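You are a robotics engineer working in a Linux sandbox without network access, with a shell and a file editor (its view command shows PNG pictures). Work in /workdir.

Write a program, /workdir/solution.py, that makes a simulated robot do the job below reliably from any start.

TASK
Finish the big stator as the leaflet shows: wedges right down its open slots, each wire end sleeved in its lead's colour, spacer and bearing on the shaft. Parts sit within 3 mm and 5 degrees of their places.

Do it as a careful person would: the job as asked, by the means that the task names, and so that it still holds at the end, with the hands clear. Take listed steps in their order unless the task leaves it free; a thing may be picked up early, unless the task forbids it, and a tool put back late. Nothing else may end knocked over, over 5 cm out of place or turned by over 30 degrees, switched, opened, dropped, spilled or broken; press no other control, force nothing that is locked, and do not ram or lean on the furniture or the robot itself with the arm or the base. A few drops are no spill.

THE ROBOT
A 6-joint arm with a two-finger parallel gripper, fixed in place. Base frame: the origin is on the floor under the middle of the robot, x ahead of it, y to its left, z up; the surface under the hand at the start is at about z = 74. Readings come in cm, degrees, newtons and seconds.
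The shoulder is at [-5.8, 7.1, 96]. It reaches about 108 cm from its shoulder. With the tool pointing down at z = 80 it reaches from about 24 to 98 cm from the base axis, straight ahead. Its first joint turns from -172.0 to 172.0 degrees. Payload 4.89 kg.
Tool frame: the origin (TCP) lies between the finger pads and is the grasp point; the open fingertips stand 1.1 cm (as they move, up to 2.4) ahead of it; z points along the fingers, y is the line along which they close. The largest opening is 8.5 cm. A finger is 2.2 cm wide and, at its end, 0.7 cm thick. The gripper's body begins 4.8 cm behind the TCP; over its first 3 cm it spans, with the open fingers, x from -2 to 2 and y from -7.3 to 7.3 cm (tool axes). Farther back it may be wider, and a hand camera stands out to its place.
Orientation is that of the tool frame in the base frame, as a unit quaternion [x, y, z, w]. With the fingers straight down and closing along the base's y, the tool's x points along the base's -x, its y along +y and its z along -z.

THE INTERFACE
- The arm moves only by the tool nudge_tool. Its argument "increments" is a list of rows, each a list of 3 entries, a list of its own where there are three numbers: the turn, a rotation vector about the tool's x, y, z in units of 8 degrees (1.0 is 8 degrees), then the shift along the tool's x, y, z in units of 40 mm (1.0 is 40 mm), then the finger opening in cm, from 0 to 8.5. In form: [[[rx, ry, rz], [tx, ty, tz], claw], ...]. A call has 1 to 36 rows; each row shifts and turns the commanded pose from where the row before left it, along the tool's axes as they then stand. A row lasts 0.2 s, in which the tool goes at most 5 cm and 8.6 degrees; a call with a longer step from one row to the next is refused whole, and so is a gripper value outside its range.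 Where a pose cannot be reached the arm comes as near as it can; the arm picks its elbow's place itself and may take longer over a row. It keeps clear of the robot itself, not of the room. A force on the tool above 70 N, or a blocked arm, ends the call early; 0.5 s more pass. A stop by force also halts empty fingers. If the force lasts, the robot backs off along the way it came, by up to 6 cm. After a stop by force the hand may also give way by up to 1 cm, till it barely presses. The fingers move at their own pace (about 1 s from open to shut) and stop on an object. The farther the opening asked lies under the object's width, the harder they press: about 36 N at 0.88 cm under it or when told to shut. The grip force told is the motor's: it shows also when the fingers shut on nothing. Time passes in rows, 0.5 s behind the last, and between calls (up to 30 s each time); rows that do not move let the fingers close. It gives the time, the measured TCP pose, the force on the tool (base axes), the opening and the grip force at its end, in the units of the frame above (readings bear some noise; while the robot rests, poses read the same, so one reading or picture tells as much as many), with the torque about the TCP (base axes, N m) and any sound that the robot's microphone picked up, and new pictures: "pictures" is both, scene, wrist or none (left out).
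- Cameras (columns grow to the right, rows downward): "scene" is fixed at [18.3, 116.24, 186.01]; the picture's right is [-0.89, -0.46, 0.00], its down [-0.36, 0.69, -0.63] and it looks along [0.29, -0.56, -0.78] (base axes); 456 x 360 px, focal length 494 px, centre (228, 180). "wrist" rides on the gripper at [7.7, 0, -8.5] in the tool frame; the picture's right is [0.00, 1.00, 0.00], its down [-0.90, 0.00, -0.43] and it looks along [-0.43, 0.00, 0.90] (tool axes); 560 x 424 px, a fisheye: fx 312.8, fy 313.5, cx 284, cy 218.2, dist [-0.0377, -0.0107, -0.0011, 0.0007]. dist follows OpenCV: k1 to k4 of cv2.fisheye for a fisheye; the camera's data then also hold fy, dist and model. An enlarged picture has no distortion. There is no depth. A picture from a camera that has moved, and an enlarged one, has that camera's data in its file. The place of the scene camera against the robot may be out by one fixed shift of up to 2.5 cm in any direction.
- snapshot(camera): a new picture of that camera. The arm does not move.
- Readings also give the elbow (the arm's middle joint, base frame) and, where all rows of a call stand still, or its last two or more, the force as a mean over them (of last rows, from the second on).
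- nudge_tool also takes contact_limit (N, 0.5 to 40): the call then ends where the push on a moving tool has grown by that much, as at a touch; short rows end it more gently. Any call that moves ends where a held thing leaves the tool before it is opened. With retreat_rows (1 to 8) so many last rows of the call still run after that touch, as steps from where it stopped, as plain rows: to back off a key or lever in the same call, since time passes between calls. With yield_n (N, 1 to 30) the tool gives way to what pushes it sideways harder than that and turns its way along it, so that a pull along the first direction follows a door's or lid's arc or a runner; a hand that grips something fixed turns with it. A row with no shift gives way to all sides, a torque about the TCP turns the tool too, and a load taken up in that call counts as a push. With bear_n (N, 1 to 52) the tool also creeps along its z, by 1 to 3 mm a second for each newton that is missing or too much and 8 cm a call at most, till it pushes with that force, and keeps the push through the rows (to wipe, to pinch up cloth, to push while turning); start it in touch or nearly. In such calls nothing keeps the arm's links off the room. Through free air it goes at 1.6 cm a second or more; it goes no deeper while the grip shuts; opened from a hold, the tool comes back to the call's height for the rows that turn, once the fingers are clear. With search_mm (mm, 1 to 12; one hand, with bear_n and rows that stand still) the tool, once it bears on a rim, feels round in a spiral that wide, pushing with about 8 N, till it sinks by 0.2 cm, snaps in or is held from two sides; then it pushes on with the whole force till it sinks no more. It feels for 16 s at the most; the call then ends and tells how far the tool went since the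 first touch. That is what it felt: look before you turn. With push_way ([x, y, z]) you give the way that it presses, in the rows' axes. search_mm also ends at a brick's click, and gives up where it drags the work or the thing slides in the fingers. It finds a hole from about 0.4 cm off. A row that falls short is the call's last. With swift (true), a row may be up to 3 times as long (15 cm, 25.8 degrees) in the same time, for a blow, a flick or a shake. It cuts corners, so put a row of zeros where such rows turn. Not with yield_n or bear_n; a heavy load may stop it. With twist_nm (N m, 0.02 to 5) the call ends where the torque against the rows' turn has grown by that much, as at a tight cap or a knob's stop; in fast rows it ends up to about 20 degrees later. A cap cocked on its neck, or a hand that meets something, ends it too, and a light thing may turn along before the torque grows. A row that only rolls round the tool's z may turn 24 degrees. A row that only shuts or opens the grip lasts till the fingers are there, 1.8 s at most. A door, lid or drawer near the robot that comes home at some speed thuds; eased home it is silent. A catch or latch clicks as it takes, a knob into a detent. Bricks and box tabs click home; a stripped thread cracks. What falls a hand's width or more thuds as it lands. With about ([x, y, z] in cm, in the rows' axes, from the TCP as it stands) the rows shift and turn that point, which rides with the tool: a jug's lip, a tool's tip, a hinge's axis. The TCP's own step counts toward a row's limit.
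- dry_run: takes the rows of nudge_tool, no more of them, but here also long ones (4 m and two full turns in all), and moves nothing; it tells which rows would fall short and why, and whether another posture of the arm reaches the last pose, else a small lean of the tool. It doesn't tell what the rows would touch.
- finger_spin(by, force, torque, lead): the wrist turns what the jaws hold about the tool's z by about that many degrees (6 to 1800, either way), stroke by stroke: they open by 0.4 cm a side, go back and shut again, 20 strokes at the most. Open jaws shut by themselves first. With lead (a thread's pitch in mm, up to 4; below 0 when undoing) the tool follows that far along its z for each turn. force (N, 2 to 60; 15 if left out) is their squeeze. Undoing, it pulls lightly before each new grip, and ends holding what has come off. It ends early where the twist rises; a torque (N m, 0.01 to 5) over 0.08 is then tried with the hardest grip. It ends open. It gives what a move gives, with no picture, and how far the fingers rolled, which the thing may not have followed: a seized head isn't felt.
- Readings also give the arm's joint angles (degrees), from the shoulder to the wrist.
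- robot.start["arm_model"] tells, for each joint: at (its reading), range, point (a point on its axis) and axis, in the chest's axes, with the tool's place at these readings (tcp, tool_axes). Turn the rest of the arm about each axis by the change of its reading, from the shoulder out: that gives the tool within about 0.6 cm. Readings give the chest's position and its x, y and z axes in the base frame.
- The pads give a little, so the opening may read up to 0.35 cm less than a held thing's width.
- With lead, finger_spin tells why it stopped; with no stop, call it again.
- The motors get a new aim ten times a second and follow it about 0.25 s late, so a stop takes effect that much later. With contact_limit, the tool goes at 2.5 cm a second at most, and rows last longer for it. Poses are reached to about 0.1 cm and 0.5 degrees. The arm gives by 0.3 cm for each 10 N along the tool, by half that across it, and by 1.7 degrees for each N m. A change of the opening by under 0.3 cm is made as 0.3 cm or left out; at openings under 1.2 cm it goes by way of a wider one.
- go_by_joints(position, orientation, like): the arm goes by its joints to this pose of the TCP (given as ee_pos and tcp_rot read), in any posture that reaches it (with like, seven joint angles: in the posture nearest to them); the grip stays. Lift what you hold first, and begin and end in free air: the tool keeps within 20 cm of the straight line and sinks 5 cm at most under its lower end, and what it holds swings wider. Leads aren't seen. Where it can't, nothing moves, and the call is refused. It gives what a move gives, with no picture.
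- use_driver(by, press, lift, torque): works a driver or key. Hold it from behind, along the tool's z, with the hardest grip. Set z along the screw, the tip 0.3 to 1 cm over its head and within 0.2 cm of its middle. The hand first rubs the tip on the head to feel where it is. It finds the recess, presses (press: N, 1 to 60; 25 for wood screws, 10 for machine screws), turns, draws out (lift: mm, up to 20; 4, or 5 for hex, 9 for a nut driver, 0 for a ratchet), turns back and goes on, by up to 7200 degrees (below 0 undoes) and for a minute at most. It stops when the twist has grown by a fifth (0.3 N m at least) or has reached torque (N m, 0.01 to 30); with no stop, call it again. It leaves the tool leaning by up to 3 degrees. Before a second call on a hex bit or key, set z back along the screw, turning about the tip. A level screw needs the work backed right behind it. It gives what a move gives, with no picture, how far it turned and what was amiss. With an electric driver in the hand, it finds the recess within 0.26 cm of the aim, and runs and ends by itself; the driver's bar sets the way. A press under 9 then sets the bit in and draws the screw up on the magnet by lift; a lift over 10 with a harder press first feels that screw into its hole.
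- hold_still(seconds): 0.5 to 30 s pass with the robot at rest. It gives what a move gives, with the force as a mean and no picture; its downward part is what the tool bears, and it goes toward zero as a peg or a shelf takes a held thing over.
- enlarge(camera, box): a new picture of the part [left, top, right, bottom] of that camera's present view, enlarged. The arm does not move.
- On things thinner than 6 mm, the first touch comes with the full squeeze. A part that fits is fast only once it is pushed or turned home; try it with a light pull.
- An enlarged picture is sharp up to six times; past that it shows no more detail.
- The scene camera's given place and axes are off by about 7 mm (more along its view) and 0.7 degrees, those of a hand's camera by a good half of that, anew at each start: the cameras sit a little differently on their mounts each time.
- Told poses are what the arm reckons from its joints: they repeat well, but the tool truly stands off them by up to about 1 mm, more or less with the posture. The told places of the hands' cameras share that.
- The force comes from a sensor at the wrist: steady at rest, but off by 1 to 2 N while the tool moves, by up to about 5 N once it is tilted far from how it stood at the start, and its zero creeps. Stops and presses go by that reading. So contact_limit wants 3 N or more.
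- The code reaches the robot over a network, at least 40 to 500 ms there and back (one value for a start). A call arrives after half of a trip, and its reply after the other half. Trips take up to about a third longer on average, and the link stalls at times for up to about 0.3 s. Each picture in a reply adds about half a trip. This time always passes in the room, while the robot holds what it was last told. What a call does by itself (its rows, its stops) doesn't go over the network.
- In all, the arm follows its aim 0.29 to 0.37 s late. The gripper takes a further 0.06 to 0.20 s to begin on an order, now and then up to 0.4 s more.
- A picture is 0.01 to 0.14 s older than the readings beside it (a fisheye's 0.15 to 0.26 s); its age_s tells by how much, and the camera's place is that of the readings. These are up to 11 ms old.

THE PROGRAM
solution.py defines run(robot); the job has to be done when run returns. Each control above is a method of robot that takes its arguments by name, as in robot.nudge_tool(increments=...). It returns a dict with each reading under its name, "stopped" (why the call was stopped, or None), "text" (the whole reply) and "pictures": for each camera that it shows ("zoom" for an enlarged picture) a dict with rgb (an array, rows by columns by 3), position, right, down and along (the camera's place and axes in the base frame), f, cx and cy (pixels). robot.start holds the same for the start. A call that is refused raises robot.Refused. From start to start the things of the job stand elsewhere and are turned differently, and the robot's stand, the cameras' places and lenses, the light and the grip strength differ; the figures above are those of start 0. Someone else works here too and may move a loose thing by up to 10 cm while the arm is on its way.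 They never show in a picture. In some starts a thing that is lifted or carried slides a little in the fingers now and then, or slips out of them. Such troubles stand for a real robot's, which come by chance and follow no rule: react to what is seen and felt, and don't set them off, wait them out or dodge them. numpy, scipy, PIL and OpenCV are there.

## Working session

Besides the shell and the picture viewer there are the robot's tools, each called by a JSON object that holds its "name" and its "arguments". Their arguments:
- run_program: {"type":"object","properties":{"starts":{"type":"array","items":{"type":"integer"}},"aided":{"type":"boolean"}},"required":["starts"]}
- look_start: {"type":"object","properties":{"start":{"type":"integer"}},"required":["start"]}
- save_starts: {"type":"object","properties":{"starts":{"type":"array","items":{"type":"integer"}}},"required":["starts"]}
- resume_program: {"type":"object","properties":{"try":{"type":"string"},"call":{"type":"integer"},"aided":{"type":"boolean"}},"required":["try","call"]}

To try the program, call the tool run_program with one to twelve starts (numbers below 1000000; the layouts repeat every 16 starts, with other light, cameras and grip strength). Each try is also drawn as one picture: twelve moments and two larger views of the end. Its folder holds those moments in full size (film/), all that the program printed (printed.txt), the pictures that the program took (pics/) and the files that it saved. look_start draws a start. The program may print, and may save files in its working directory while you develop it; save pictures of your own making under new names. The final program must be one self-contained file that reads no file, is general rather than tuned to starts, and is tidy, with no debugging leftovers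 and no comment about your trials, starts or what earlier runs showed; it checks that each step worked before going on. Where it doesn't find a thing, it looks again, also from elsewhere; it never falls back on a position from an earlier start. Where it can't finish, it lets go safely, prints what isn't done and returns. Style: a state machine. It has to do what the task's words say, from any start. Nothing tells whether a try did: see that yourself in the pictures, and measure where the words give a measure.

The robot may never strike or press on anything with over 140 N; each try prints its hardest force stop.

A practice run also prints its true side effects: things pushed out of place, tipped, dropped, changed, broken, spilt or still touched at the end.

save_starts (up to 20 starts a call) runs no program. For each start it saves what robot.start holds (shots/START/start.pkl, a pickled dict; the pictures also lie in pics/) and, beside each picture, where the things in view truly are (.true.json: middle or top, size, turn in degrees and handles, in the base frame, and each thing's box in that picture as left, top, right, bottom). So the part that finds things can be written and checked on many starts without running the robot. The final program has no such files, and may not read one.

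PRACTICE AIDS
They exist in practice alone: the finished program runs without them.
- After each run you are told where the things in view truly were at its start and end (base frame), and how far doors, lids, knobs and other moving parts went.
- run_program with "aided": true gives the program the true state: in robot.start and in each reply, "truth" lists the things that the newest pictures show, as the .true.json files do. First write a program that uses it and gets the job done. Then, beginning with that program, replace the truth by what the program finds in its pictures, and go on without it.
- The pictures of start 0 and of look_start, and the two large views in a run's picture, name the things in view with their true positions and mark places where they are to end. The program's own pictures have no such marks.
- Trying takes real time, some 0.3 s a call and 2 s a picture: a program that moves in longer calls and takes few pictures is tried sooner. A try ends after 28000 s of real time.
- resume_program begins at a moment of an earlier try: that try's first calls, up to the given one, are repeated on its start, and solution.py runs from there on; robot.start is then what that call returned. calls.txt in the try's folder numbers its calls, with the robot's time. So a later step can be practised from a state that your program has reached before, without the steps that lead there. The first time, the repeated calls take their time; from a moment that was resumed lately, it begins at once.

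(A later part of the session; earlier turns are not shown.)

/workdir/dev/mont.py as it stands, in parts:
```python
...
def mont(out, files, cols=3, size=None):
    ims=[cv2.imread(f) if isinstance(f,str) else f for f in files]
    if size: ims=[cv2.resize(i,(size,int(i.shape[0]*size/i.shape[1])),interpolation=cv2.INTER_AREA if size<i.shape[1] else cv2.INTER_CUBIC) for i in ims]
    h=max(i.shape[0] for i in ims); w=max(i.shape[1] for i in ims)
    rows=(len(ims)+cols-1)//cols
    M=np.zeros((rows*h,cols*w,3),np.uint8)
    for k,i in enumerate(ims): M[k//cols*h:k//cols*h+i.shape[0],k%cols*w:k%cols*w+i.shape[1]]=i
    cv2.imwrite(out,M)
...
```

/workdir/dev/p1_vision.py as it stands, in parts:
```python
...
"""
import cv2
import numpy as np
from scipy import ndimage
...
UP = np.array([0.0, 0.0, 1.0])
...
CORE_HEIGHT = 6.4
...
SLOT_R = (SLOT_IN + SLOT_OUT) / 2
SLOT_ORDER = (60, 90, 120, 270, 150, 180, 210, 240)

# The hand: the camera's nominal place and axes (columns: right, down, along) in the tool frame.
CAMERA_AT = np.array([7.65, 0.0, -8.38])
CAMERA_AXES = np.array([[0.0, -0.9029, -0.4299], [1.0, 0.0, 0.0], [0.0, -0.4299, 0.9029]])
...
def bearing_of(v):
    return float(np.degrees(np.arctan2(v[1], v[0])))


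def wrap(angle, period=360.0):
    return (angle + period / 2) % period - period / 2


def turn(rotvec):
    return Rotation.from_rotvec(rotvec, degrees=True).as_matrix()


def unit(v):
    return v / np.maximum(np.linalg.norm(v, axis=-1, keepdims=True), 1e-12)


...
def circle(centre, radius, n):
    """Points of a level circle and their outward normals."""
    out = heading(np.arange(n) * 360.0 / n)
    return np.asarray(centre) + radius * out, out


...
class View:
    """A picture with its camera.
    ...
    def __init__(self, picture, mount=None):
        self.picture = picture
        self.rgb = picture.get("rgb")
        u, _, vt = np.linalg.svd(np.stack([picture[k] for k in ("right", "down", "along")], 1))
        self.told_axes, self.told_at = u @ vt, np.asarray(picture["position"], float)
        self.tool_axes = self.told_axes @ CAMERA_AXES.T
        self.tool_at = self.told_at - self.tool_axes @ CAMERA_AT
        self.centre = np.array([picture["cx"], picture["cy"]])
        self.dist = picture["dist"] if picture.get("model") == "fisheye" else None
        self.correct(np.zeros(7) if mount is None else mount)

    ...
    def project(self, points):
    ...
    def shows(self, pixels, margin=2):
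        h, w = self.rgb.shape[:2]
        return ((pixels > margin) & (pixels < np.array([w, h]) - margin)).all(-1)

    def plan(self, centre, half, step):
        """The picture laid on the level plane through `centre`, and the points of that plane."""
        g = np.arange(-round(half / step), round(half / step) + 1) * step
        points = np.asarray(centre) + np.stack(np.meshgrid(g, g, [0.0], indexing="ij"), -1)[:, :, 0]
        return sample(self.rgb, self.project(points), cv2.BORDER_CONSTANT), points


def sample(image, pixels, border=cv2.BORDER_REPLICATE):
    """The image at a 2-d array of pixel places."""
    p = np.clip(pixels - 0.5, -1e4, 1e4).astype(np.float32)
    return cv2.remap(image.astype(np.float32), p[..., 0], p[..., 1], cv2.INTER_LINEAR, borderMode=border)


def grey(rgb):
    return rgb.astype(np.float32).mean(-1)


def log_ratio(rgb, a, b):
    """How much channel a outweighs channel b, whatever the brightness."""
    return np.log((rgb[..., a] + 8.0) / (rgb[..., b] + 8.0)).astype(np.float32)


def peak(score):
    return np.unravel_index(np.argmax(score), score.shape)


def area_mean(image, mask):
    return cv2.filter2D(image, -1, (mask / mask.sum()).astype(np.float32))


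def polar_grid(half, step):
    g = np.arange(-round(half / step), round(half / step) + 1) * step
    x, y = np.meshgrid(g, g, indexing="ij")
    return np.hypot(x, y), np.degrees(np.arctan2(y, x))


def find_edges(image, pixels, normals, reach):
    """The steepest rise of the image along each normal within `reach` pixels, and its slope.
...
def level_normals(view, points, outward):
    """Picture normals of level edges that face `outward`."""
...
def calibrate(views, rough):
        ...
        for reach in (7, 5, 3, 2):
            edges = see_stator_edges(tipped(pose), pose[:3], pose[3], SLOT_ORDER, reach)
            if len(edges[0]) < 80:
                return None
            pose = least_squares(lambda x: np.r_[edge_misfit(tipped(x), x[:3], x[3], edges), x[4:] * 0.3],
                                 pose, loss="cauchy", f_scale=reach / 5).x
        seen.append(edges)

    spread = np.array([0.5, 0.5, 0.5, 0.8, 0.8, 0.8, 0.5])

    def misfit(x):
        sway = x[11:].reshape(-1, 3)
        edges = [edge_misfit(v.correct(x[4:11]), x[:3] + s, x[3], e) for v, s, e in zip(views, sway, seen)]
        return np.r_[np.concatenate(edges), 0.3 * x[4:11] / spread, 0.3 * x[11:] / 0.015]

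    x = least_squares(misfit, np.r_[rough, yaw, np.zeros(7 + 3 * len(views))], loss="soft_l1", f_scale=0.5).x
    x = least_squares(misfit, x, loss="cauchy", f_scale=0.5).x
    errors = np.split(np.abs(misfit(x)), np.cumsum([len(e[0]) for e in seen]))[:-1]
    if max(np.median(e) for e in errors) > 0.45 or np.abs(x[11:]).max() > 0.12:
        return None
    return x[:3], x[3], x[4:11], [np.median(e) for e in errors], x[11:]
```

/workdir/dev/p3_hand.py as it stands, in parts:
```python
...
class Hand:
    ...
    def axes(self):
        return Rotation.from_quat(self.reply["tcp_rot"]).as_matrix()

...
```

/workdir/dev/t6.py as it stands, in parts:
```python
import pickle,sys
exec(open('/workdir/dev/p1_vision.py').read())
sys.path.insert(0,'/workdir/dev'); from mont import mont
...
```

View /workdir/m.png

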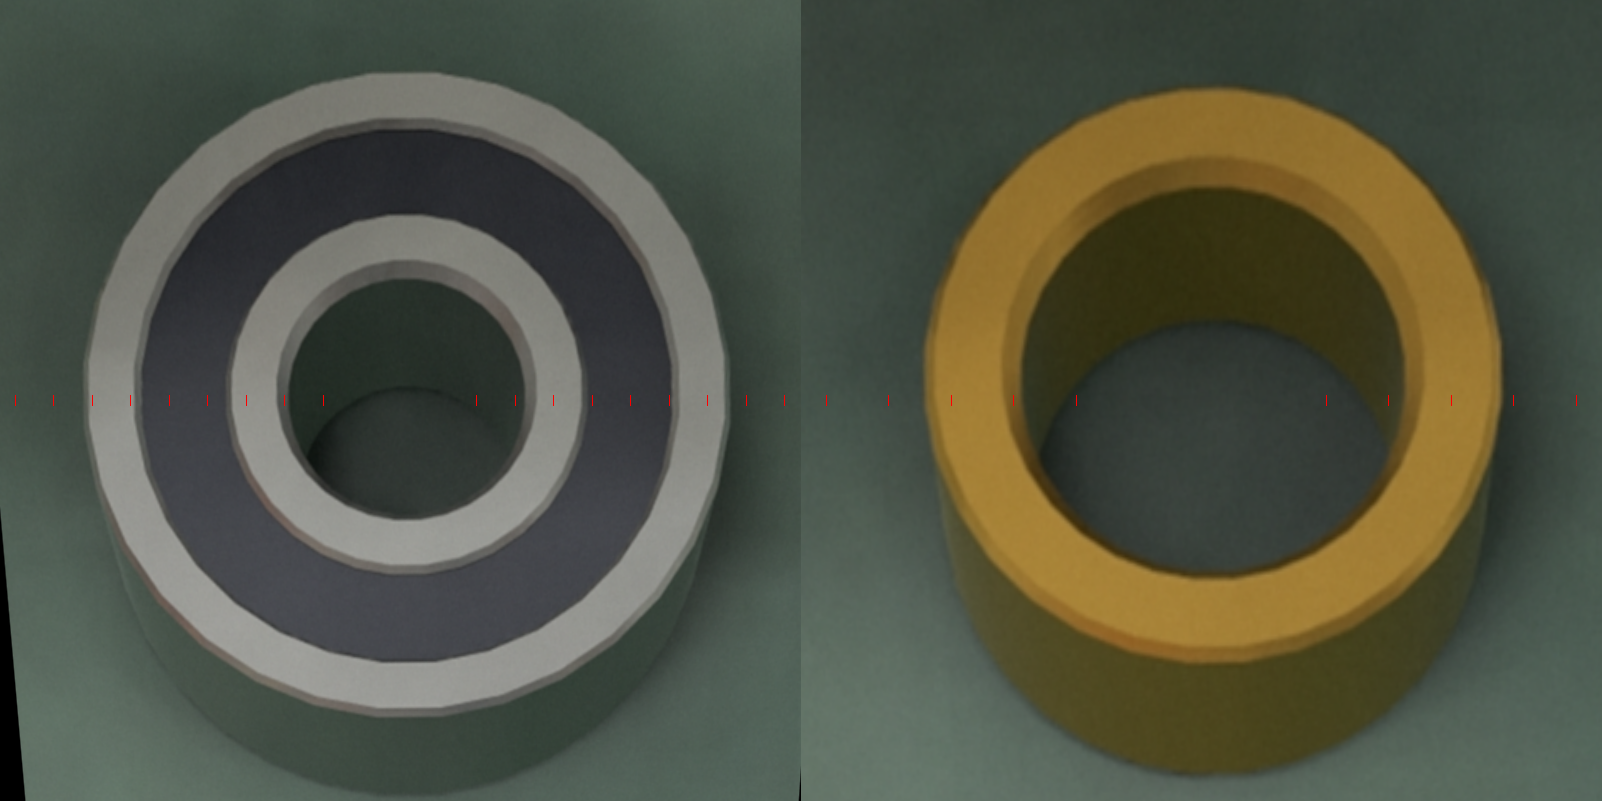

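```bash
cd /workdir
python3 - <<'E'
s=open('/workdir/dev/p1_vision.py').read()
s=s.replace('''SLOT_ORDER = (60, 90, 120, 270, 150, 180, 210, 240)
''','''SLOT_ORDER = (60, 90, 120, 270, 150, 180, 210, 240)
WIRE_R, WIRE_FOOT, WIRE_TIP = 4.25, 0.5, 3.37
WIRE_ANGLES = (105, 155, 205, 255)
''')
open('/workdir/dev/p1_vision.py','w').write(s)
E
cat > dev/p2_parts.py <<'E'


# ---------------------------------------------------------------- fitting shapes to edges

class Pose:
    """A place and axes; `pose(points)` takes points of its own frame to the outer one."""

    def __init__(self, at, axes=np.eye(3)):
        self.at, self.axes = np.asarray(at, float), axes

    def __call__(self, points):
        return self.at + np.asarray(points) @ self.axes.T

    def __matmul__(self, inner):
        return Pose(self(inner.at), self.axes @ inner.axes)

    def inverse(self):
        return Pose(-self.at @ self.axes, self.axes.T)

    def moved(self, x):
        """Shifted by x[:3] and turned by x[3:], in its own axes."""
        return self @ Pose(x[:3], turn(x[3:]))

    @property
    def yaw(self):
        return bearing_of(self.axes[:, 0])


def level(at, yaw):
    return Pose(at, turn(UP * yaw))


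def box(length, width, low, high):
    return np.array([[x * length / 2, y * width / 2, z] for x in (-1, 1) for y in (-1, 1) for z in (low, high)])


def outline(corners, spacing):
    """The edges of a convex body: its silhouette in a view."""
    def edges(view, pose):
        pixels = view.project(pose(corners))
        hull = cv2.convexHull(pixels.astype(np.float32), returnPoints=False)[:, 0]
        own, normals = [], []
        for i, j in zip(hull, np.roll(hull, -1)):
            n = max(round(np.linalg.norm(corners[j] - corners[i]) / spacing), 1)
            points = corners[i] + (np.arange(n)[:, None] + 0.5) / n * (corners[j] - corners[i])
            here = view.project(pose(points))
            along = unit(view.project(pose(points + 0.001 * (corners[j] - corners[i]))) - here)
            own.append(points)
            normals.append(np.stack([-along[:, 1], along[:, 0]], 1))
        return np.vstack(own), np.vstack(normals)
    return edges


def fit(view, image, edges, guess, spread, reaches, least):
    """The pose near the guess that lays the model's edges on the picture's, and the share that fits.

    `edges` gives model points with the picture direction in which the image rises there;
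    `spread` is how far each of the guess's six values may be off; `reaches` are the search
    widths in cm, and `least` is the weakest slope that counts as an edge.
    """
    spread = np.asarray(spread, float)
    scale = view.f[0] / np.linalg.norm(guess.at - view.at)
    x = np.zeros(6)
    for reach in reaches:
        pose = guess.moved(x * spread)
        own, normals = edges(view, pose)
        pixels = view.project(pose(own))
        shown = view.shows(pixels)
        if shown.sum() < 8:
            return guess, 0.0
        found, slope = find_edges(image, pixels[shown], normals[shown], max(round(reach * scale), 2))
        good = slope > least
        own, found, normals = own[shown][good], found[good], normals[shown][good]

        def misfit(x):
            return np.sum((view.project(guess.moved(x * spread)(own)) - found) * normals, 1)

        width = max(reach * scale / 4, 0.6)
        x = least_squares(lambda x: np.r_[np.arcsinh(2 * misfit(x) / width) / 2, 0.5 * x], x,
                          loss="soft_l1", f_scale=1.0).x
    return guess.moved(x * spread), np.sum(np.abs(misfit(x)) < max(0.025 * scale, 1.2)) / len(shown)


# ---------------------------------------------------------------- the things on the table

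def hues(rgb):
    """Red over green and green over blue."""
    return np.stack([log_ratio(rgb, 0, 1), log_ratio(rgb, 1, 2)], -1)


def ramp(value, low, high):
    return np.clip((value - low) / (high - low), 0, 1).astype(np.float32)


def table_hue(view, stator):
    rgb, points = view.plan(stator.at - UP * CORE_HEIGHT, 25, 0.5)
    own = stator.inverse()(points)
    return np.median(hues(rgb)[(own[..., 0] < 0) & (np.hypot(own[..., 0], own[..., 1]) > 12)], 0)


def is_table(rgb, tint):
    return ramp(np.linalg.norm(hues(rgb) - tint, axis=-1), 0.14, 0.08) * (rgb.max(-1) > 30)


def is_wood(rgb, tint):
    warm, yellow = np.moveaxis(hues(rgb) - tint, -1, 0)
    return ramp(warm, 0.1, 0.2) * ramp(warm, 0.65, 0.5) * ramp(yellow, -0.02, 0.05)


BLOCK_HEIGHT = 1.6


def find_block(view, tint, centre, half, size):
    """The rough pose of the wooden block of this size on the table, or None."""
    step = 0.4
    rgb, points = view.plan(centre + UP * BLOCK_HEIGHT, half, step)
    wood, table = is_wood(rgb, tint), is_table(rgb, tint)
    r, angle = polar_grid(12, step)
    best = (0.55, None)
    for yaw in range(0, 180, 6):
        a = np.radians(angle - yaw)
        out = np.maximum(abs(r * np.cos(a)) - size[0] / 2, abs(r * np.sin(a)) - size[1] / 2)
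        round_it = (out > 0.8) & (out < 2.4)
        score = (area_mean(wood, out < 0) * np.sqrt(np.abs(area_mean(table, round_it)))
                 - 2 * area_mean(wood, round_it))
        if score.max() > best[0]:
            best = (score.max(), level(points[peak(score)] - UP * BLOCK_HEIGHT, yaw))
    return best


def fit_block(view, tint, guess, size):
    edges = outline(box(*size, 0, BLOCK_HEIGHT), 0.4)
    return fit(view, 255 * log_ratio(view.rgb, 0, 1), edges, guess, [2, 2, 0, 0, 0, 10], (1.2, 0.8, 0.4, 0.2), 4)


def find_spacer(view, tint, centre, half):
    step = 0.15
    rgb, points = view.plan(centre + UP * 0.7, half, step)
    warm, yellow = np.moveaxis(hues(rgb) - tint, -1, 0)
    brass = ramp(yellow, 0.15, 0.35) * ramp(warm, 0.7, 0.55)
    r, angle = polar_grid(2.8, step)
    ring = np.min([area_mean(brass, (r > 0.65) & (r < 1.1) & (abs(wrap(angle - a)) < 60))
                   for a in range(0, 360, 60)], 0)
    score = ring * ramp(area_mean(is_table(rgb, tint), (r > 1.9) & (r < 2.7)), 0.2, 0.7)
    return score.max(), points[peak(score)] - UP * 0.7


def find_bearing(view, tint, centre, half):
    step = 0.12
    rgb, points = view.plan(centre + UP * 1.3, half, step)
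    light = np.log(grey(rgb) + 10)
    r, angle = polar_grid(3.8, step)
    sides = [abs(wrap(angle - a)) < 45 for a in range(0, 360, 90)]
    steel, seal = (abs(r - 0.98) < 0.12) | (abs(r - 1.92) < 0.12), abs(r - 1.45) < 0.2
    ring = np.min([area_mean(light, steel & s) - area_mean(light, seal & s) for s in sides], 0)
    score = ring * ramp(area_mean(is_table(rgb, tint), (r > 2.6) & (r < 3.7)), 0.2, 0.7)
    return score.max(), points[peak(score)] - UP * 1.3


def find_leaflet(view, tint, stator):
    """The pose of the leaflet's foot: x points to the back."""
    step = 0.5
    rgb, points = view.plan(stator.at - UP * CORE_HEIGHT, 45, step)
    table = is_table(rgb, tint)
    warm, yellow = np.moveaxis(hues(rgb) - tint, -1, 0)
    paper = ramp(grey(rgb) / np.median(grey(rgb)[table > 0.9]), 0.9, 1.1) * ramp(warm, 0.05, 0.1) * ramp(yellow, 0.08, 0.03)
    own = stator.inverse()(points)
    r, angle = polar_grid(22, step)
    best = (-1.0, None)
    for yaw in stator.yaw + np.arange(-30, 31, 3):
        back, side = r * np.cos(np.radians(angle - yaw)), abs(r * np.sin(np.radians(angle - yaw)))
        sheet = area_mean(paper, (back > 0) & (back < 1.5) & (side < 21))
        score = (sheet + area_mean(table - paper, (back < 0) & (back > -1.5) & (side < 21))) * (own[..., 0] > 5) * (sheet > 0.2)
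        if score.max() > best[0]:
            best = (score.max(), level(points[peak(score)], yaw))
    return best
E
cat > dev/t7.py <<'E'
import pickle,sys,time,json,glob
exec(open('/workdir/dev/p1_vision.py').read()+open('/workdir/dev/p2_parts.py').read())
sys.path.insert(0,'/workdir/dev'); from mont import mont
cal=pickle.load(open('/workdir/data/cal.pkl','rb'))
np.set_printoptions(precision=1,suppress=True,linewidth=200)
ims=[];L={}
for s in range(16):
    d=pickle.load(open(f'/workdir/data/s{s}/over.pkl','rb')); c,yaw,m=cal[s][:3]
    v=View(d['r'],m); S=level(c,yaw); t=table_hue(v,S); T=c-UP*6.4; I=S.inverse(); t0=time.time()
    im=v.rgb[:,:,::-1].copy(); o=f'{s} {c[:2]} '
    for size in ((15.5,9),(15.6,5)):
        sc,p=find_block(v,t,T,45,size)
        if p is None: o+=' NONE'; continue
        p,q=fit_block(v,t,p,size); o+=f' B {sc:.2f} {q:.2f} {I(p.at)[:2]} {wrap(p.yaw-yaw,180):.0f}'; L[s,size]=p
        for u in v.project(p(box(*size,1.6,1.6))): cv2.circle(im,tuple(int(k) for k in u),2,(0,0,255))
    for f in (find_spacer,find_bearing):
        sc,p=f(v,t,T,45); o+=f' R {sc:.2f} {I(p)[:2]} r{np.hypot(*p[:2]):.0f}'; L[s,f.__name__]=p; cv2.circle(im,tuple(int(k) for k in v.project(p)),14,(255,0,255))
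    sc,p=find_leaflet(v,t,S); o+=f' L {sc:.2f} {I(p.at)[:2]} {wrap(p.yaw-yaw):.0f}'; L[s,'leaf']=p
    cv2.polylines(im,[v.project(p([[0,y,0] for y in np.linspace(-21,21,20)])).astype(np.int32)],False,(255,0,0),2)
    print(o,'%.1fs'%(time.time()-t0)); ims.append(im)
mont('/workdir/m.png',ims,4,400)
E
python3 dev/t7.py
```

```text
0 [64.6 46.5]  B 0.89 0.71 [-8.3 21. ] 87 B 0.95 1.00 [ -3.5 -16.8] -90 R 0.95 [13.2 -7. ] r87 R 0.41 [  5.3 -17.8] r76 L 1.83 [17.5 -7.5] 0 1.0s
1 [74.5 26.4]  B 0.93 0.79 [ 1.  19.6] 80 B 0.97 0.97 [ -7.9 -25. ] 84 R 0.97 [  9.6 -10.3] r86 R 0.42 [  2.7 -24.1] r77 L 1.79 [17.   5.5] 3 1.0s
2 [69.5 31.6]  B 0.78 0.82 [ 2.5 25.6] -70 B 0.88 0.64 [-15.3 -19.3] 56 R 0.98 [  8.6 -19.9] r79 R 0.70 [ -1.8 -29.3] r68 L 1.92 [16.5 -6.5] 0 1.0s
3 [64.5 31.4]  B 0.99 0.70 [-6.5 25.6] 72 NONE R 0.93 [  8.1 -26.7] r73 R 0.39 [  4.  -16.8] r70 L 1.75 [15.  11.5] -3 1.0s
4 [64.6 31.6]  B 0.95 0.93 [-1.3 21. ] -68 B 0.97 1.00 [-10.9 -21.7] -53 R 0.96 [ 11.5 -26. ] r76 R 0.43 [  6.3 -34.2] r71 L 1.60 [10.5 -1. ] -3 1.0s
5 [69.5 31.5]  B 1.00 0.98 [-13.5  25.1] 84 B 0.94 1.00 [ -5.9 -27.2] -69 R 0.96 [  5.1 -11. ] r77 R 0.57 [  4.6 -32.8] r74 L 1.85 [ 16.  -15.5] 9 1.0s
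6 [69.4 46.6]  B 0.85 0.83 [-10.5  20.1] -82 B 0.65 1.00 [ -3.8 -22.1] 80 R 0.97 [ 10.2 -11.6] r87 R 0.55 [  7.9 -30.3] r79 L 1.80 [17. -7.] 0 0.9s
7 [69.5 41.4]  B 0.99 0.71 [ 1.9 18.9] 79 B 0.95 0.99 [ -5.9 -20.5] 74 R 0.98 [  5.8 -16.5] r79 R 0.28 [ 12.9 -30.3] r83 L 1.79 [15.5 -2. ] -3 1.0s
8 [69.5 26.5]  B 0.99 1.00 [-4.5 19.2] -79 B 0.95 0.65 [-12.  -20.9] 75 R 0.98 [ -3.9 -12. ] r67 R 0.23 [ 18.3 -34.2] r88 L 1.87 [16.5 11. ] -6 1.0s
9 [64.6 36.5]  B 0.99 1.00 [-9.9 27.1] -69 B 0.97 0.70 [  0.8 -26.2] -77 R 0.99 [  7.  -13.1] r75 R 0.38 [ 10.8 -31.9] r76 L 1.86 [11.5  2. ] 0 1.0s
10 [62.3 43.1]  B 0.99 1.00 [-3.1 20.9] -58 B 0.96 0.66 [-13.1 -24.9] 76 R 0.95 [ -0.9 -15.5] r79 R 0.10 [ -0.9 -15.6] r79 L 1.83 [12.7  9.9] -9 1.0s
11 [ 64.6 -23.5]  B 0.99 1.00 [-1. 28.] -75 B 0.98 0.99 [-18.4 -10.8] 90 R 0.98 [  4.3 -11. ] r77 R 0.57 [ -2.5 -11.4] r71 L 1.82 [15.5 -5. ] 3 1.0s
12 [69.4 36.6]  B 0.99 0.71 [-10.   26.1] 73 B 0.98 1.00 [ -1.3 -17.7] -84 R 0.91 [10.8 -6.2] r86 R 0.25 [  9.7 -16.8] r82 L 1.81 [17.5 -5. ] -3 0.9s
13 [64.4 46.7]  B 0.72 0.83 [-2.2 23. ] -56 B 0.96 0.98 [ -2.3 -26.1] 86 R 0.98 [  3.6 -14.1] r75 R 0.45 [ 10.3 -23.3] r78 L 1.85 [13.5  4. ] 9 0.9s
14 [64.5 36.6]  B 0.99 0.99 [-4.9 26.2] 58 B 0.98 1.00 [ -6.9 -18.6] -59 R 0.95 [  7.3 -11.1] r76 R 0.39 [  9.2 -24.5] r75 L 1.79 [16.  5.] -3 1.0s
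15 [64.5 41.6]  B 1.00 0.99 [-6.7 20.8] -66 B 0.89 0.98 [-16.8 -16.4] 87 R 0.28 [-0.9 15.8] r86 R 0.46 [ 15.9 -23.7] r82 L 1.92 [14.5  8.5] -12 0.9s
```

View /workdir/m.png

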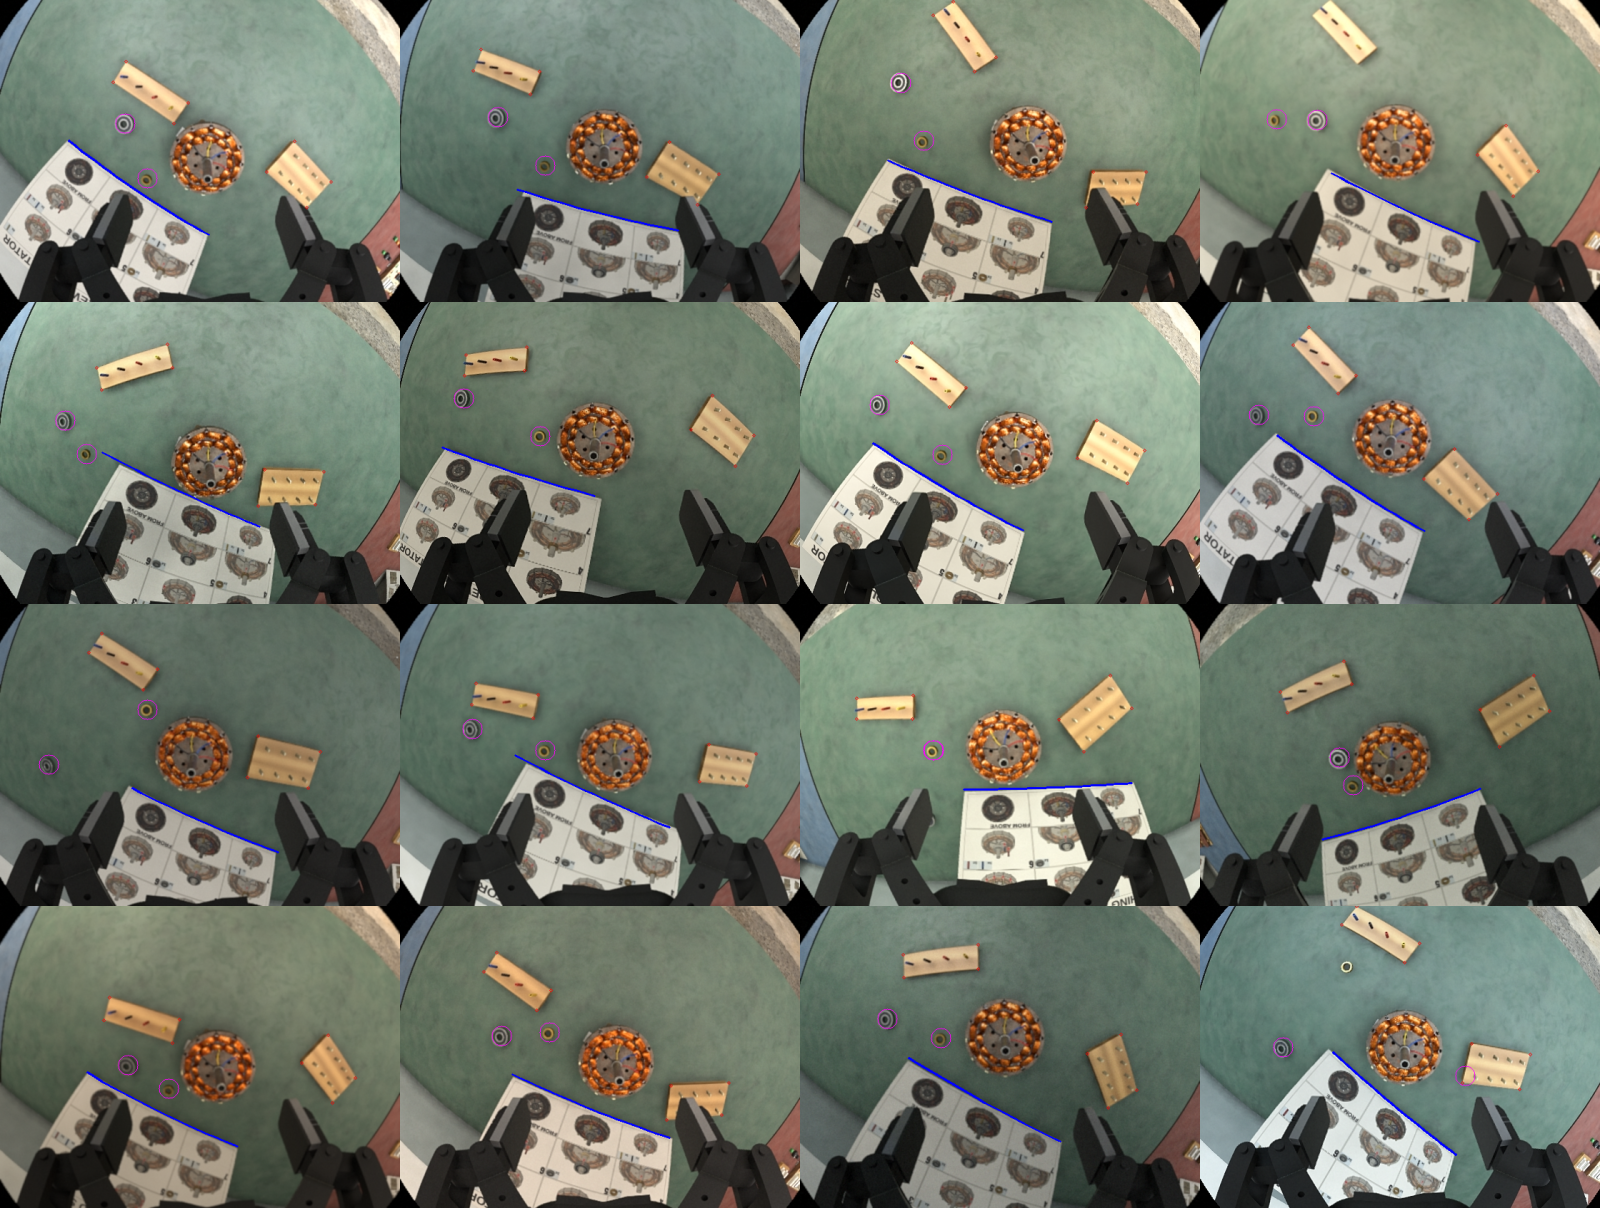

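```bash
cd /workdir; df -h . | tail -1; cat runs/010_start0/pics/*zoom*.json | head -30; cat runs/010_start0/calls.txt | head -20; cat > dev/t8.py <<'E'
import pickle,sys
exec(open('/workdir/dev/p1_vision.py').read()+open('/workdir/dev/p2_parts.py').read())
sys.path.insert(0,'/workdir/dev'); from mont import mont
ims=[]
for n in ('a0','a1','a3','a4'):
    d=pickle.load(open(f'/workdir/runs/010_start0/{n}.pkl','rb')); v=View(d['pic'],d['mount']); print(d['last']['ee_pos'],d['last']['tcp_rot'],v.tool_at,v.f)
    im=v.rgb[60:460,200:360,::-1]; im=np.clip((im/255.)**.7*255,0,255).astype(np.uint8)
    ims.append(cv2.resize(im,None,fx=2.5,fy=2.5,interpolation=cv2.INTER_CUBIC))
mont('/workdir/m.png',ims,4)
E
python3 dev/t8.py
```

```text
/dev/vda        252G  1.9G   80G   3% /
{"position": [58.52, 42.2, 108.39], "right": [-0.5799, 0.8147, 0.0003], "down": [0.7851, 0.5587, 0.2673], "along": [0.2176, 0.1553, -0.9636], "f": 967.2, "cx": 283.2, "cy": 308.1, "age_s": 0.182}{"position": [56.57, 54.4, 104.91], "right": [0.7032, 0.7109, 0.0016], "down": [0.6404, -0.6344, 0.4331], "along": [0.3089, -0.3036, -0.9014], "f": 902.4, "cx": 283.2, "cy": 323.1, "age_s": 0.179}{"position": [48.22, 34.95, 101.07], "right": [-0.575, 0.8181, -0.0037], "down": [0.5733, 0.4061, 0.7117], "along": [0.5838, 0.4071, -0.7025], "f": 965.7, "cx": 281.5, "cy": 275.2, "age_s": 0.183}{"position": [69.37, 36.3, 104.85], "right": [-0.9032, -0.4291, -0.0027], "down": [-0.3873, 0.8124, 0.4359], "along": [-0.1849, 0.3947, -0.9], "f": 890.2, "cx": 279.8, "cy": 327.5, "age_s": 0.183}{"position": [50.97, 62.46, 90.1], "right": [0.0538, 0.9985, -0.0073], "down": [0.8999, -0.0453, 0.4339], "along": [0.4329, -0.0299, -0.9009], "f": 1813.9, "cx": 261.5, "cy": 148.9, "age_s": 0.196}{"position": [50.98, 62.44, 87.58], "right":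 [0.0535, 0.9985, -0.0073], "down": [0.9, -0.045, 0.4336], "along": [0.4326, -0.0297, -0.9011], "f": 1777.9, "cx": 261.5, "cy": -21.7, "age_s": 0.189}{"position": [50.98, 62.44, 87.58], "right": [0.0535, 0.9985, -0.0072], "down": [0.9, -0.045, 0.4336], "along": [0.4327, -0.0296, -0.9011], "f": 1777.9, "cx": 261.5, "cy": -21.7, "age_s": 0.192}{"position": [50.98, 62.47, 89.58], "right": [0.0537, 0.9985, -0.0072], "down": [0.9, -0.0453, 0.4336], "along": [0.4327, -0.0298, -0.9011], "f": 1780.5, "cx": 261.5, "cy": -16.1, "age_s": 0.18}{"position": [57.07, 53.0, 93.94], "right": [-0.0028, 1.0, 0.0051], "down": [0.9032, 0.0003, 0.4291], "along": [0.4291, 0.0058, -0.9032], "f": 1785.5, "cx": 261.4, "cy": 7.4, "age_s": 0.185}{"position": [18.3, 116.24, 186.01], "right": [-0.8865, -0.4628, 0.0], "down": [-0.3599, 0.6893, -0.6288], "along": [0.291, -0.5574, -0.7776], "f": 2918.6, "cx": 499.5, "cy": 70.8, "age_s": 0.123}{"position": [57.07, 53.02, 93.29], "right": [-0.0029, 1.0, 0.0046], "down": [0.9036, 0.0006, 0.4284], "along": [0.4284, 0.0055, -0.9036], "f": 1780.5, "cx": 261.5, "cy": -16.1, "age_s": 0.195}{"position": [18.3, 116.24, 186.01], "right": [-0.8865, -0.4628, 0.0], "down": [-0.3599, 0.6893, -0.6288], "along": [0.291, -0.5574, -0.7776], "f": 2918.6, "cx": 499.5, "cy": 70.8, "age_s": 0.103}1 3.7 s nudge_tool
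2 4.0 s snapshot
3 6.2 s nudge_tool
4 6.5 s enlarge
5 10.3 s nudge_tool
6 10.6 s enlarge
7 14.4 s nudge_tool
8 14.7 s enlarge
9 18.6 s nudge_tool
10 18.9 s enlarge
11 25.0 s nudge_tool
12 25.3 s enlarge
13 27.7 s nudge_tool
14 28.1 s enlarge
15 30.0 s nudge_tool
16 30.4 s enlarge
17 32.5 s nudge_tool
18 32.9 s enlarge
19 36.5 s nudge_tool
20 36.8 s enlarge
[58.59, 61.98, 81.74] [0.027, 1.0, -0.004, 0.001] [58.64283973 61.9856513  81.75404977] [1820.15764285 1820.15764285]
[58.56, 61.99, 79.21] [0.027, 1.0, -0.004, 0.001] [58.65018758 61.96844145 79.23145423] [1784.03344904 1784.03344904]
[58.6, 61.98, 81.22] [0.027, 1.0, -0.004, 0.001] [58.65047169 61.99706921 81.23179289] [1786.64241859 1786.64241859]
[64.68, 53.06, 85.56] [-0.002, 1.0, 0.003, -0.001] [64.71293675 53.06406216 85.55347656] [1791.65966773 1791.65966773]
```

View /workdir/m.png

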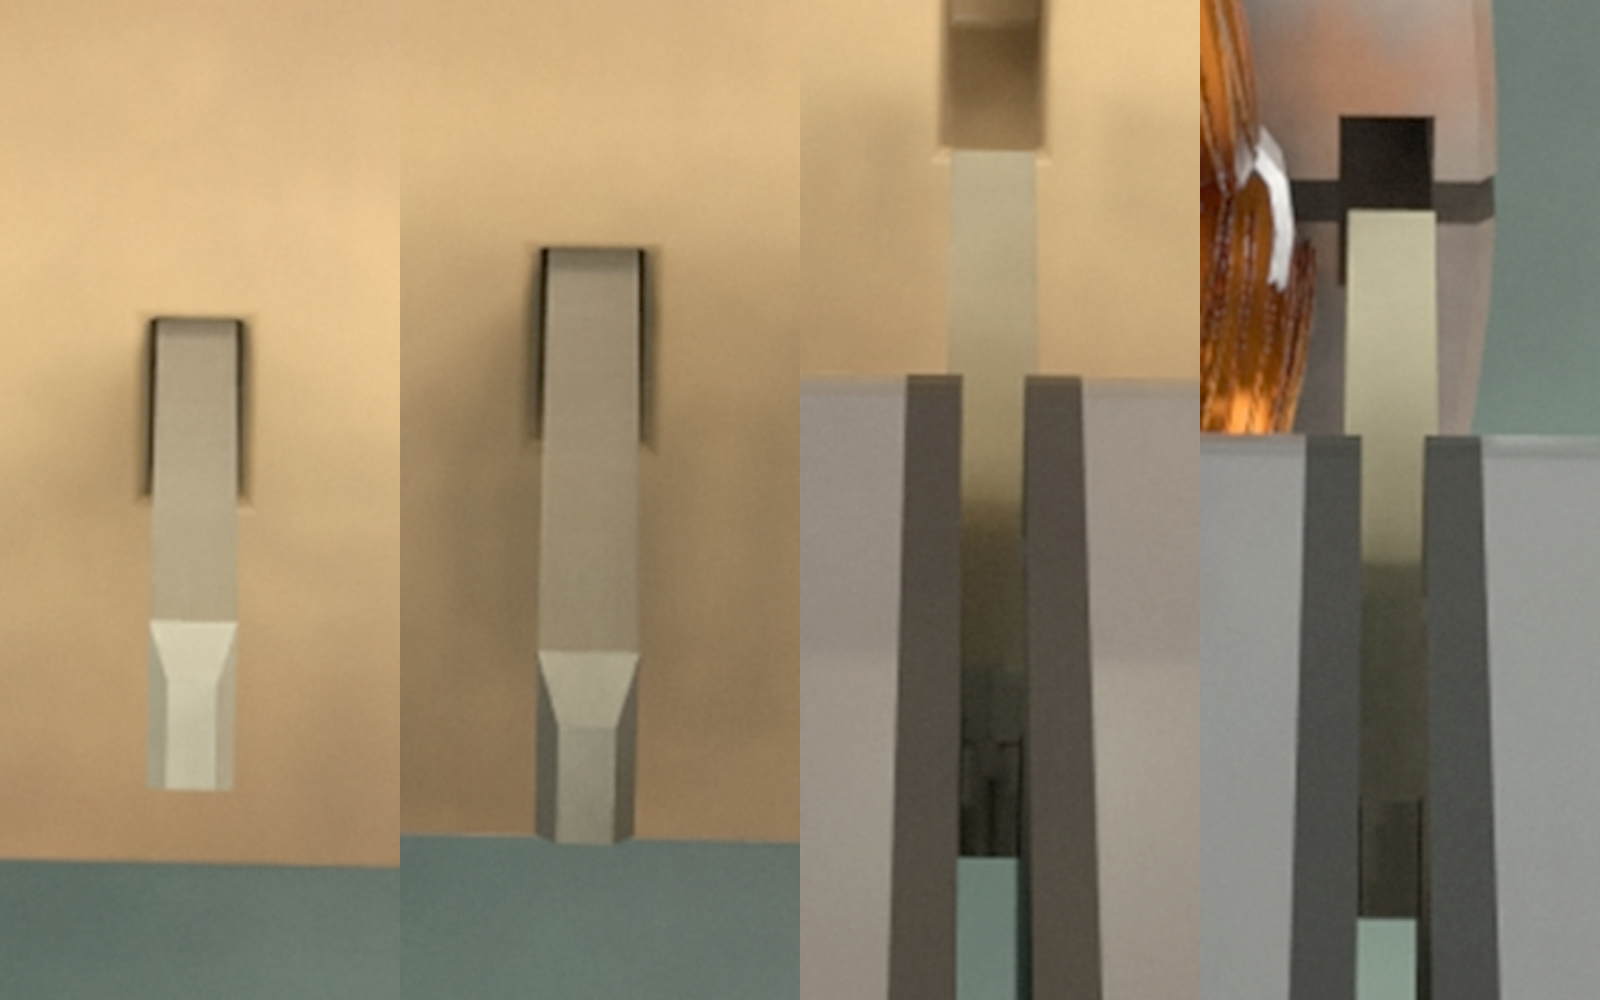

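```bash
cd /workdir; python3 - <<'E'
s=open('/workdir/dev/p2_parts.py').read()
i=s.index('# ---------------------------------------------------------------- the things on the table')
s=s[:i]+'''# ---------------------------------------------------------------- the parts

def round_section(radius, z):
    return circle(UP * z, radius, 20)[0]


def ring_edges(height, rims):
    """The edges of a ring's bright top faces. A rim is (radius, chamfer, side on which it is dark)."""
    def edges(view, pose):
        toward = unit((view.at - pose.at) @ pose.axes * [1, 1, 0])
        own, normals = [], []
        for radius, chamfer, dark in rims:
            points, out = circle(UP * height, radius, 48)
            points += chamfer * (dark * out - UP) * (dark * out @ toward > -0.5)[:, None]
            own.append(points)
            normals.append(level_normals(view, pose(points), -dark * out @ pose.axes.T)[1])
        return np.vstack(own), np.vstack(normals)
    return edges


@dataclass(frozen=True, eq=False)
class Kind:
    """A kind of part. Its frame: origin in the middle of its lower end, z up, y from pad to pad."""
    name: str
    height: float
    width: float
    held: float  # how much of its height the fingers take
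    opening: float
    edges: object


WEDGE_CORNERS = np.vstack([box(0.6, 0.28, 0.17, 3.03), box(0.4, 0.16, 0.0, 3.2)])
SLEEVE_CORNERS = np.vstack([round_section(0.3, 0.0), round_section(0.3, 3.4)])
WEDGE = Kind("wedge", 3.2, 0.28, 1.0, 1.6, outline(WEDGE_CORNERS, 0.05))
SLEEVE = Kind("sleeve", 3.4, 0.6, 1.0, 1.8, outline(SLEEVE_CORNERS, 0.05))
SPACER = Kind("spacer", 1.0, 2.3, 0.65, 3.6, ring_edges(1.0, [(1.12, 0.035, 1), (0.84, 0.07, -1)]))
BEARING = Kind("bearing", 1.3, 4.2, 1.0, 5.5, ring_edges(1.3, [(1.77, 0.035, -1), (1.137, 0.035, 1)]))


@dataclass(frozen=True, eq=False)
class Block:
    """A wooden block in which parts stand. Its frame: origin on the table, y along its length."""
    name: str
    size: tuple
    stands: np.ndarray


BLOCK_HEIGHT = 1.6
WEDGE_BLOCK = Block("wedge block", (9.0, 15.5),
                    np.array([[x, y, 0.6] for x in (-2.5, 2.5) for y in (-5.4, -1.8, 1.8, 5.4)]))
PEG_BLOCK = Block("peg block", (5.0, 15.6), np.array([[0.0, y, 1.6] for y in (-5.7, -1.9, 1.9, 5.7)]))


# ---------------------------------------------------------------- finding things on the table

def hues(rgb):
    """Red over green and green over blue."""
    return np.stack([log_ratio(rgb, 0, 1), log_ratio(rgb, 1, 2)], -1)


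def ramp(value, low, high):
    return np.clip((value - low) / (high - low), 0, 1).astype(np.float32)


def table_hue(view, stator):
    rgb, points = view.plan(stator.at - UP * CORE_HEIGHT, 25, 0.5)
    own = stator.inverse()(points)
    return np.median(hues(rgb)[(own[..., 0] < 0) & (np.hypot(own[..., 0], own[..., 1]) > 12)], 0)


def glares(rgb):
    return ramp(rgb[..., 0], 240, 250)


def is_table(rgb, tint):
    return ramp(np.linalg.norm(hues(rgb) - tint, axis=-1), 0.14, 0.08) * (rgb.max(-1) > 30) * (1 - glares(rgb))


def is_wood(rgb, tint):
    warm, yellow = np.moveaxis(hues(rgb) - tint, -1, 0)
    return np.maximum(ramp(warm, 0.1, 0.2) * ramp(warm, 0.65, 0.5) * ramp(yellow, -0.02, 0.05), glares(rgb))


def find_block(view, tint, centre, half, block):
    """The rough pose of the block, or None."""
    step = 0.4
    rgb, points = view.plan(centre + UP * BLOCK_HEIGHT, half, step)
    wood, table = is_wood(rgb, tint), is_table(rgb, tint)
    r, angle = polar_grid(12, step)
    best, pose = 0.6, None
    for yaw in range(0, 180, 6):
        a = np.radians(angle - yaw)
        out = np.maximum(abs(r * np.cos(a)) - block.size[0] / 2, abs(r * np.sin(a)) - block.size[1] / 2)
        band = (out > 0.8) & (out < 2.4)
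        score = area_mean(wood, out < 0) * np.sqrt(np.abs(area_mean(table, band))) - 2 * area_mean(wood, band)
        if score.max() > best:
            best, pose = score.max(), level(points[peak(score)] - UP * BLOCK_HEIGHT, yaw)
    log("  find", block.name, best)  #dbg
    return pose


def fit_block(view, guess, block):
    edges = outline(box(*block.size, 0, BLOCK_HEIGHT), 0.4)
    warm = 255 * log_ratio(view.rgb, 0, 1)
    pose, share = fit(view, warm, edges, guess, [2, 2, 0, 0, 0, 10], (1.2, 0.8, 0.4, 0.2), 4)
    log("  fit", block.name, pose.at, pose.yaw, share)  #dbg
    return pose if share > 0.4 else None


def find_ring(view, tint, centre, half, kind):
    """The rough pose of the spacer or the bearing, or None."""
    step = 0.12
    rgb, points = view.plan(centre + UP * kind.height, half, step)
    r, angle = polar_grid(kind.width / 2 + 1.7, step)
    sides = [abs(wrap(angle - a)) < 45 for a in range(0, 360, 90)]
    if kind is SPACER:
        warm, yellow = np.moveaxis(hues(rgb) - tint, -1, 0)
        image = np.maximum(ramp(yellow, 0.1, 0.3) * ramp(warm, 0.7, 0.55), glares(rgb))
        face, beside, least = (r > 0.8) & (r < 1.1), (r > 1.9) & (r < 2.3), 0.55
    else:
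        image = np.log(grey(rgb) + 10)
        face, beside, least = (abs(r - 0.98) < 0.12) | (abs(r - 1.92) < 0.12), abs(r - 1.45) < 0.2, 0.2
    score = np.min([area_mean(image, face & s) - area_mean(image, beside & s) / (1 + (kind is SPACER))
                    for s in sides], 0)
    score *= ramp(area_mean(is_table(rgb, tint), (r > kind.width / 2 + 0.7) & (r < kind.width / 2 + 1.6)), 0.2, 0.6)
    log("  find", kind.name, score.max(), points[peak(score)])  #dbg
    return Pose(points[peak(score)] - UP * kind.height) if score.max() > least else None


def find_leaflet(view, tint, stator):
    """The pose of the leaflet's foot, with x pointing to the back."""
    step = 0.5
    rgb, points = view.plan(stator.at - UP * CORE_HEIGHT, 45, step)
    table = is_table(rgb, tint)
    warm, yellow = np.moveaxis(hues(rgb) - tint, -1, 0)
    bright = grey(rgb) / np.median(grey(rgb)[table > 0.9])
    paper = ramp(bright, 0.9, 1.1) * ramp(warm, 0.05, 0.1) * ramp(yellow, 0.08, 0.03)
    behind = stator.inverse()(points)[..., 0] > 5
    r, angle = polar_grid(22, step)
    best, pose = 1.2, None
    for yaw in stator.yaw + np.arange(-30, 31, 3):
        back, within = r * np.cos(np.radians(angle - yaw)), abs(r * np.sin(np.radians(angle - yaw))) < 21
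        score = behind * (area_mean(paper, within & (back > 0) & (back < 1.5))
                          + area_mean(table - paper, within & (back < 0) & (back > -1.5)))
        if score.max() > best:
            best, pose = score.max(), level(points[peak(score)], yaw)
    return pose


COLOURS = {"red": (1.0, -0.1), "yellow": (0.25, 1.0), "blue": (-0.35, -0.75), "black": (0.08, -0.15)}


def colour_along(view, tint, low, high):
    """The hue and brightness that the picture shows along a line."""
    rgb = np.median(sample(view.rgb, view.project(np.linspace(low, high, 15))[None])[0], 0)
    return hues(rgb) - tint, rgb.mean()
'''
open('/workdir/dev/p2_parts.py','w').write(s)
s=open('/workdir/dev/p1_vision.py').read()
s=s.replace('import cv2\n','from dataclasses import dataclass\n\nimport cv2\n',1)
s=s.replace('''        self.tool_axes = self.told_axes @ CAMERA_AXES.T
        self.tool_at = self.told_at - self.tool_axes @ CAMERA_AT
''','')
s=s.replace("spread = np.array([0.5, 0.5, 0.5, 0.8, 0.8, 0.8, 0.5])","spread = np.array([0.5, 0.5, 0.5, 0.8, 0.8, 0.8, 0.3])")
s=s.replace("    return x[:3], x[3], x[4:11], [np.median(e) for e in errors], x[11:]","    log('calibrated', x[:4], x[4:11], [np.median(e) for e in errors], np.abs(x[11:]).max())  #dbg\n    return level(x[:3], x[3]), x[4:11]")
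open('/workdir/dev/p1_vision.py','w').write(s)
E
python3 - <<'E'
import pickle,numpy as np
from scipy.spatial.transform import Rotation
np.set_printoptions(precision=3,suppress=True,linewidth=200)
for s in range(0,36,3):
    d=pickle.load(open(f'/workdir/shots/{s}/start.pkl','rb')); R=Rotation.from_quat(d['tcp_rot']).as_matrix(); p=d['pictures']['wrist']
    print(s,d['ee_pos'],R.T@(np.array(p['position'])-d['ee_pos']),R.T@p['along'],p['f'],d['chest_position'] if 'chest_position' in d else '')
print(d.keys()); print(d['arm_model'])
E
```

```text
0 [21.89, 52.62, 108.12] [ 7.6   -0.015 -8.38 ] [-0.43   0.     0.903] 312.8 
3 [36.48, 35.5, 109.26] [ 7.74   0.008 -8.42 ] [-0.431  0.     0.902] 312.8 
6 [31.61, 53.67, 103.01] [ 7.763  0.047 -8.366] [-0.431 -0.001  0.902] 312.8 
9 [33.4, 28.98, 104.63] [ 7.603  0.075 -8.365] [-0.431 -0.003  0.902] 312.8 
12 [62.04, -7.03, 110.12] [ 7.6   0.1  -8.36] [-0.429 -0.001  0.903] 312.8 
15 [33.39, 41.71, 112.35] [ 7.7   0.09 -8.37] [-0.431 -0.001  0.902] 312.8 
18 [55.85, 11.47, 111.31] [ 7.64  0.05 -8.39] [-0.43  -0.001  0.903] 312.8 
21 [20.47, 44.92, 110.01] [ 7.823  0.067 -8.356] [-0.43  -0.003  0.903] 312.8 
24 [61.67, 3.8, 102.97] [ 7.75 -0.06 -8.37] [-0.43   0.001  0.903] 312.8 
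27 [52.46, 14.94, 109.64] [ 7.613  0.02  -8.385] [-0.43  -0.     0.903] 312.8 
30 [28.04, 57.34, 109.35] [ 7.75  0.01 -8.37] [-0.43  -0.001  0.903] 312.8 
33 [45.33, 22.07, 111.95] [ 7.643 -0.085 -8.365] [-0.429 -0.001  0.903] 312.8 
dict_keys(['stopped', 'text', 'time_s', 'ee_pos', 'tcp_rot', 'force', 'wrist_torque', 'gripper_width', 'finger_force', 'joint angles', 'elbow', 'chest position', 'chest axes', 'pictures', 'arm_model'])
{'at': [12.03, -8.29, 0.0, 101.11, 92.92, 90.05, 11.95], 'range': [[-170.0, 170.0], [-95.0, 112.0], [0.0, 0.0], [2.0, 164.0], [-66.0, 273.0], [-170.0, 170.0], [-175.0, 175.0]], 'point': [[6.0, 0.0, 0.0], [3.12, 13.5, 0.0], [3.12, 13.5, 0.0], [-0.14, -0.59, 42.06], [38.15, 7.57, 40.13], [35.51, 19.99, 40.13], [45.31, 22.07, 30.15]], 'axis': [[0.0, 0.0, 1.0], [-0.2084, 0.9781, 0.0], [0.0, 0.0, 0.0], [-0.2084, 0.9781, 0.0], [0.2084, -0.9781, 0.0], [-0.9781, -0.2084, -0.0018], [0.0019, -0.0005, -1.0]], 'slides': [False, False, False, False, False, False, False], 'tcp': [45.33, 22.06, 15.94], 'tool_axes': [[-1.0, -0.0013, -0.0019], [-0.0013, 1.0, -0.0005], [0.0019, -0.0005, -1.0]]}
```

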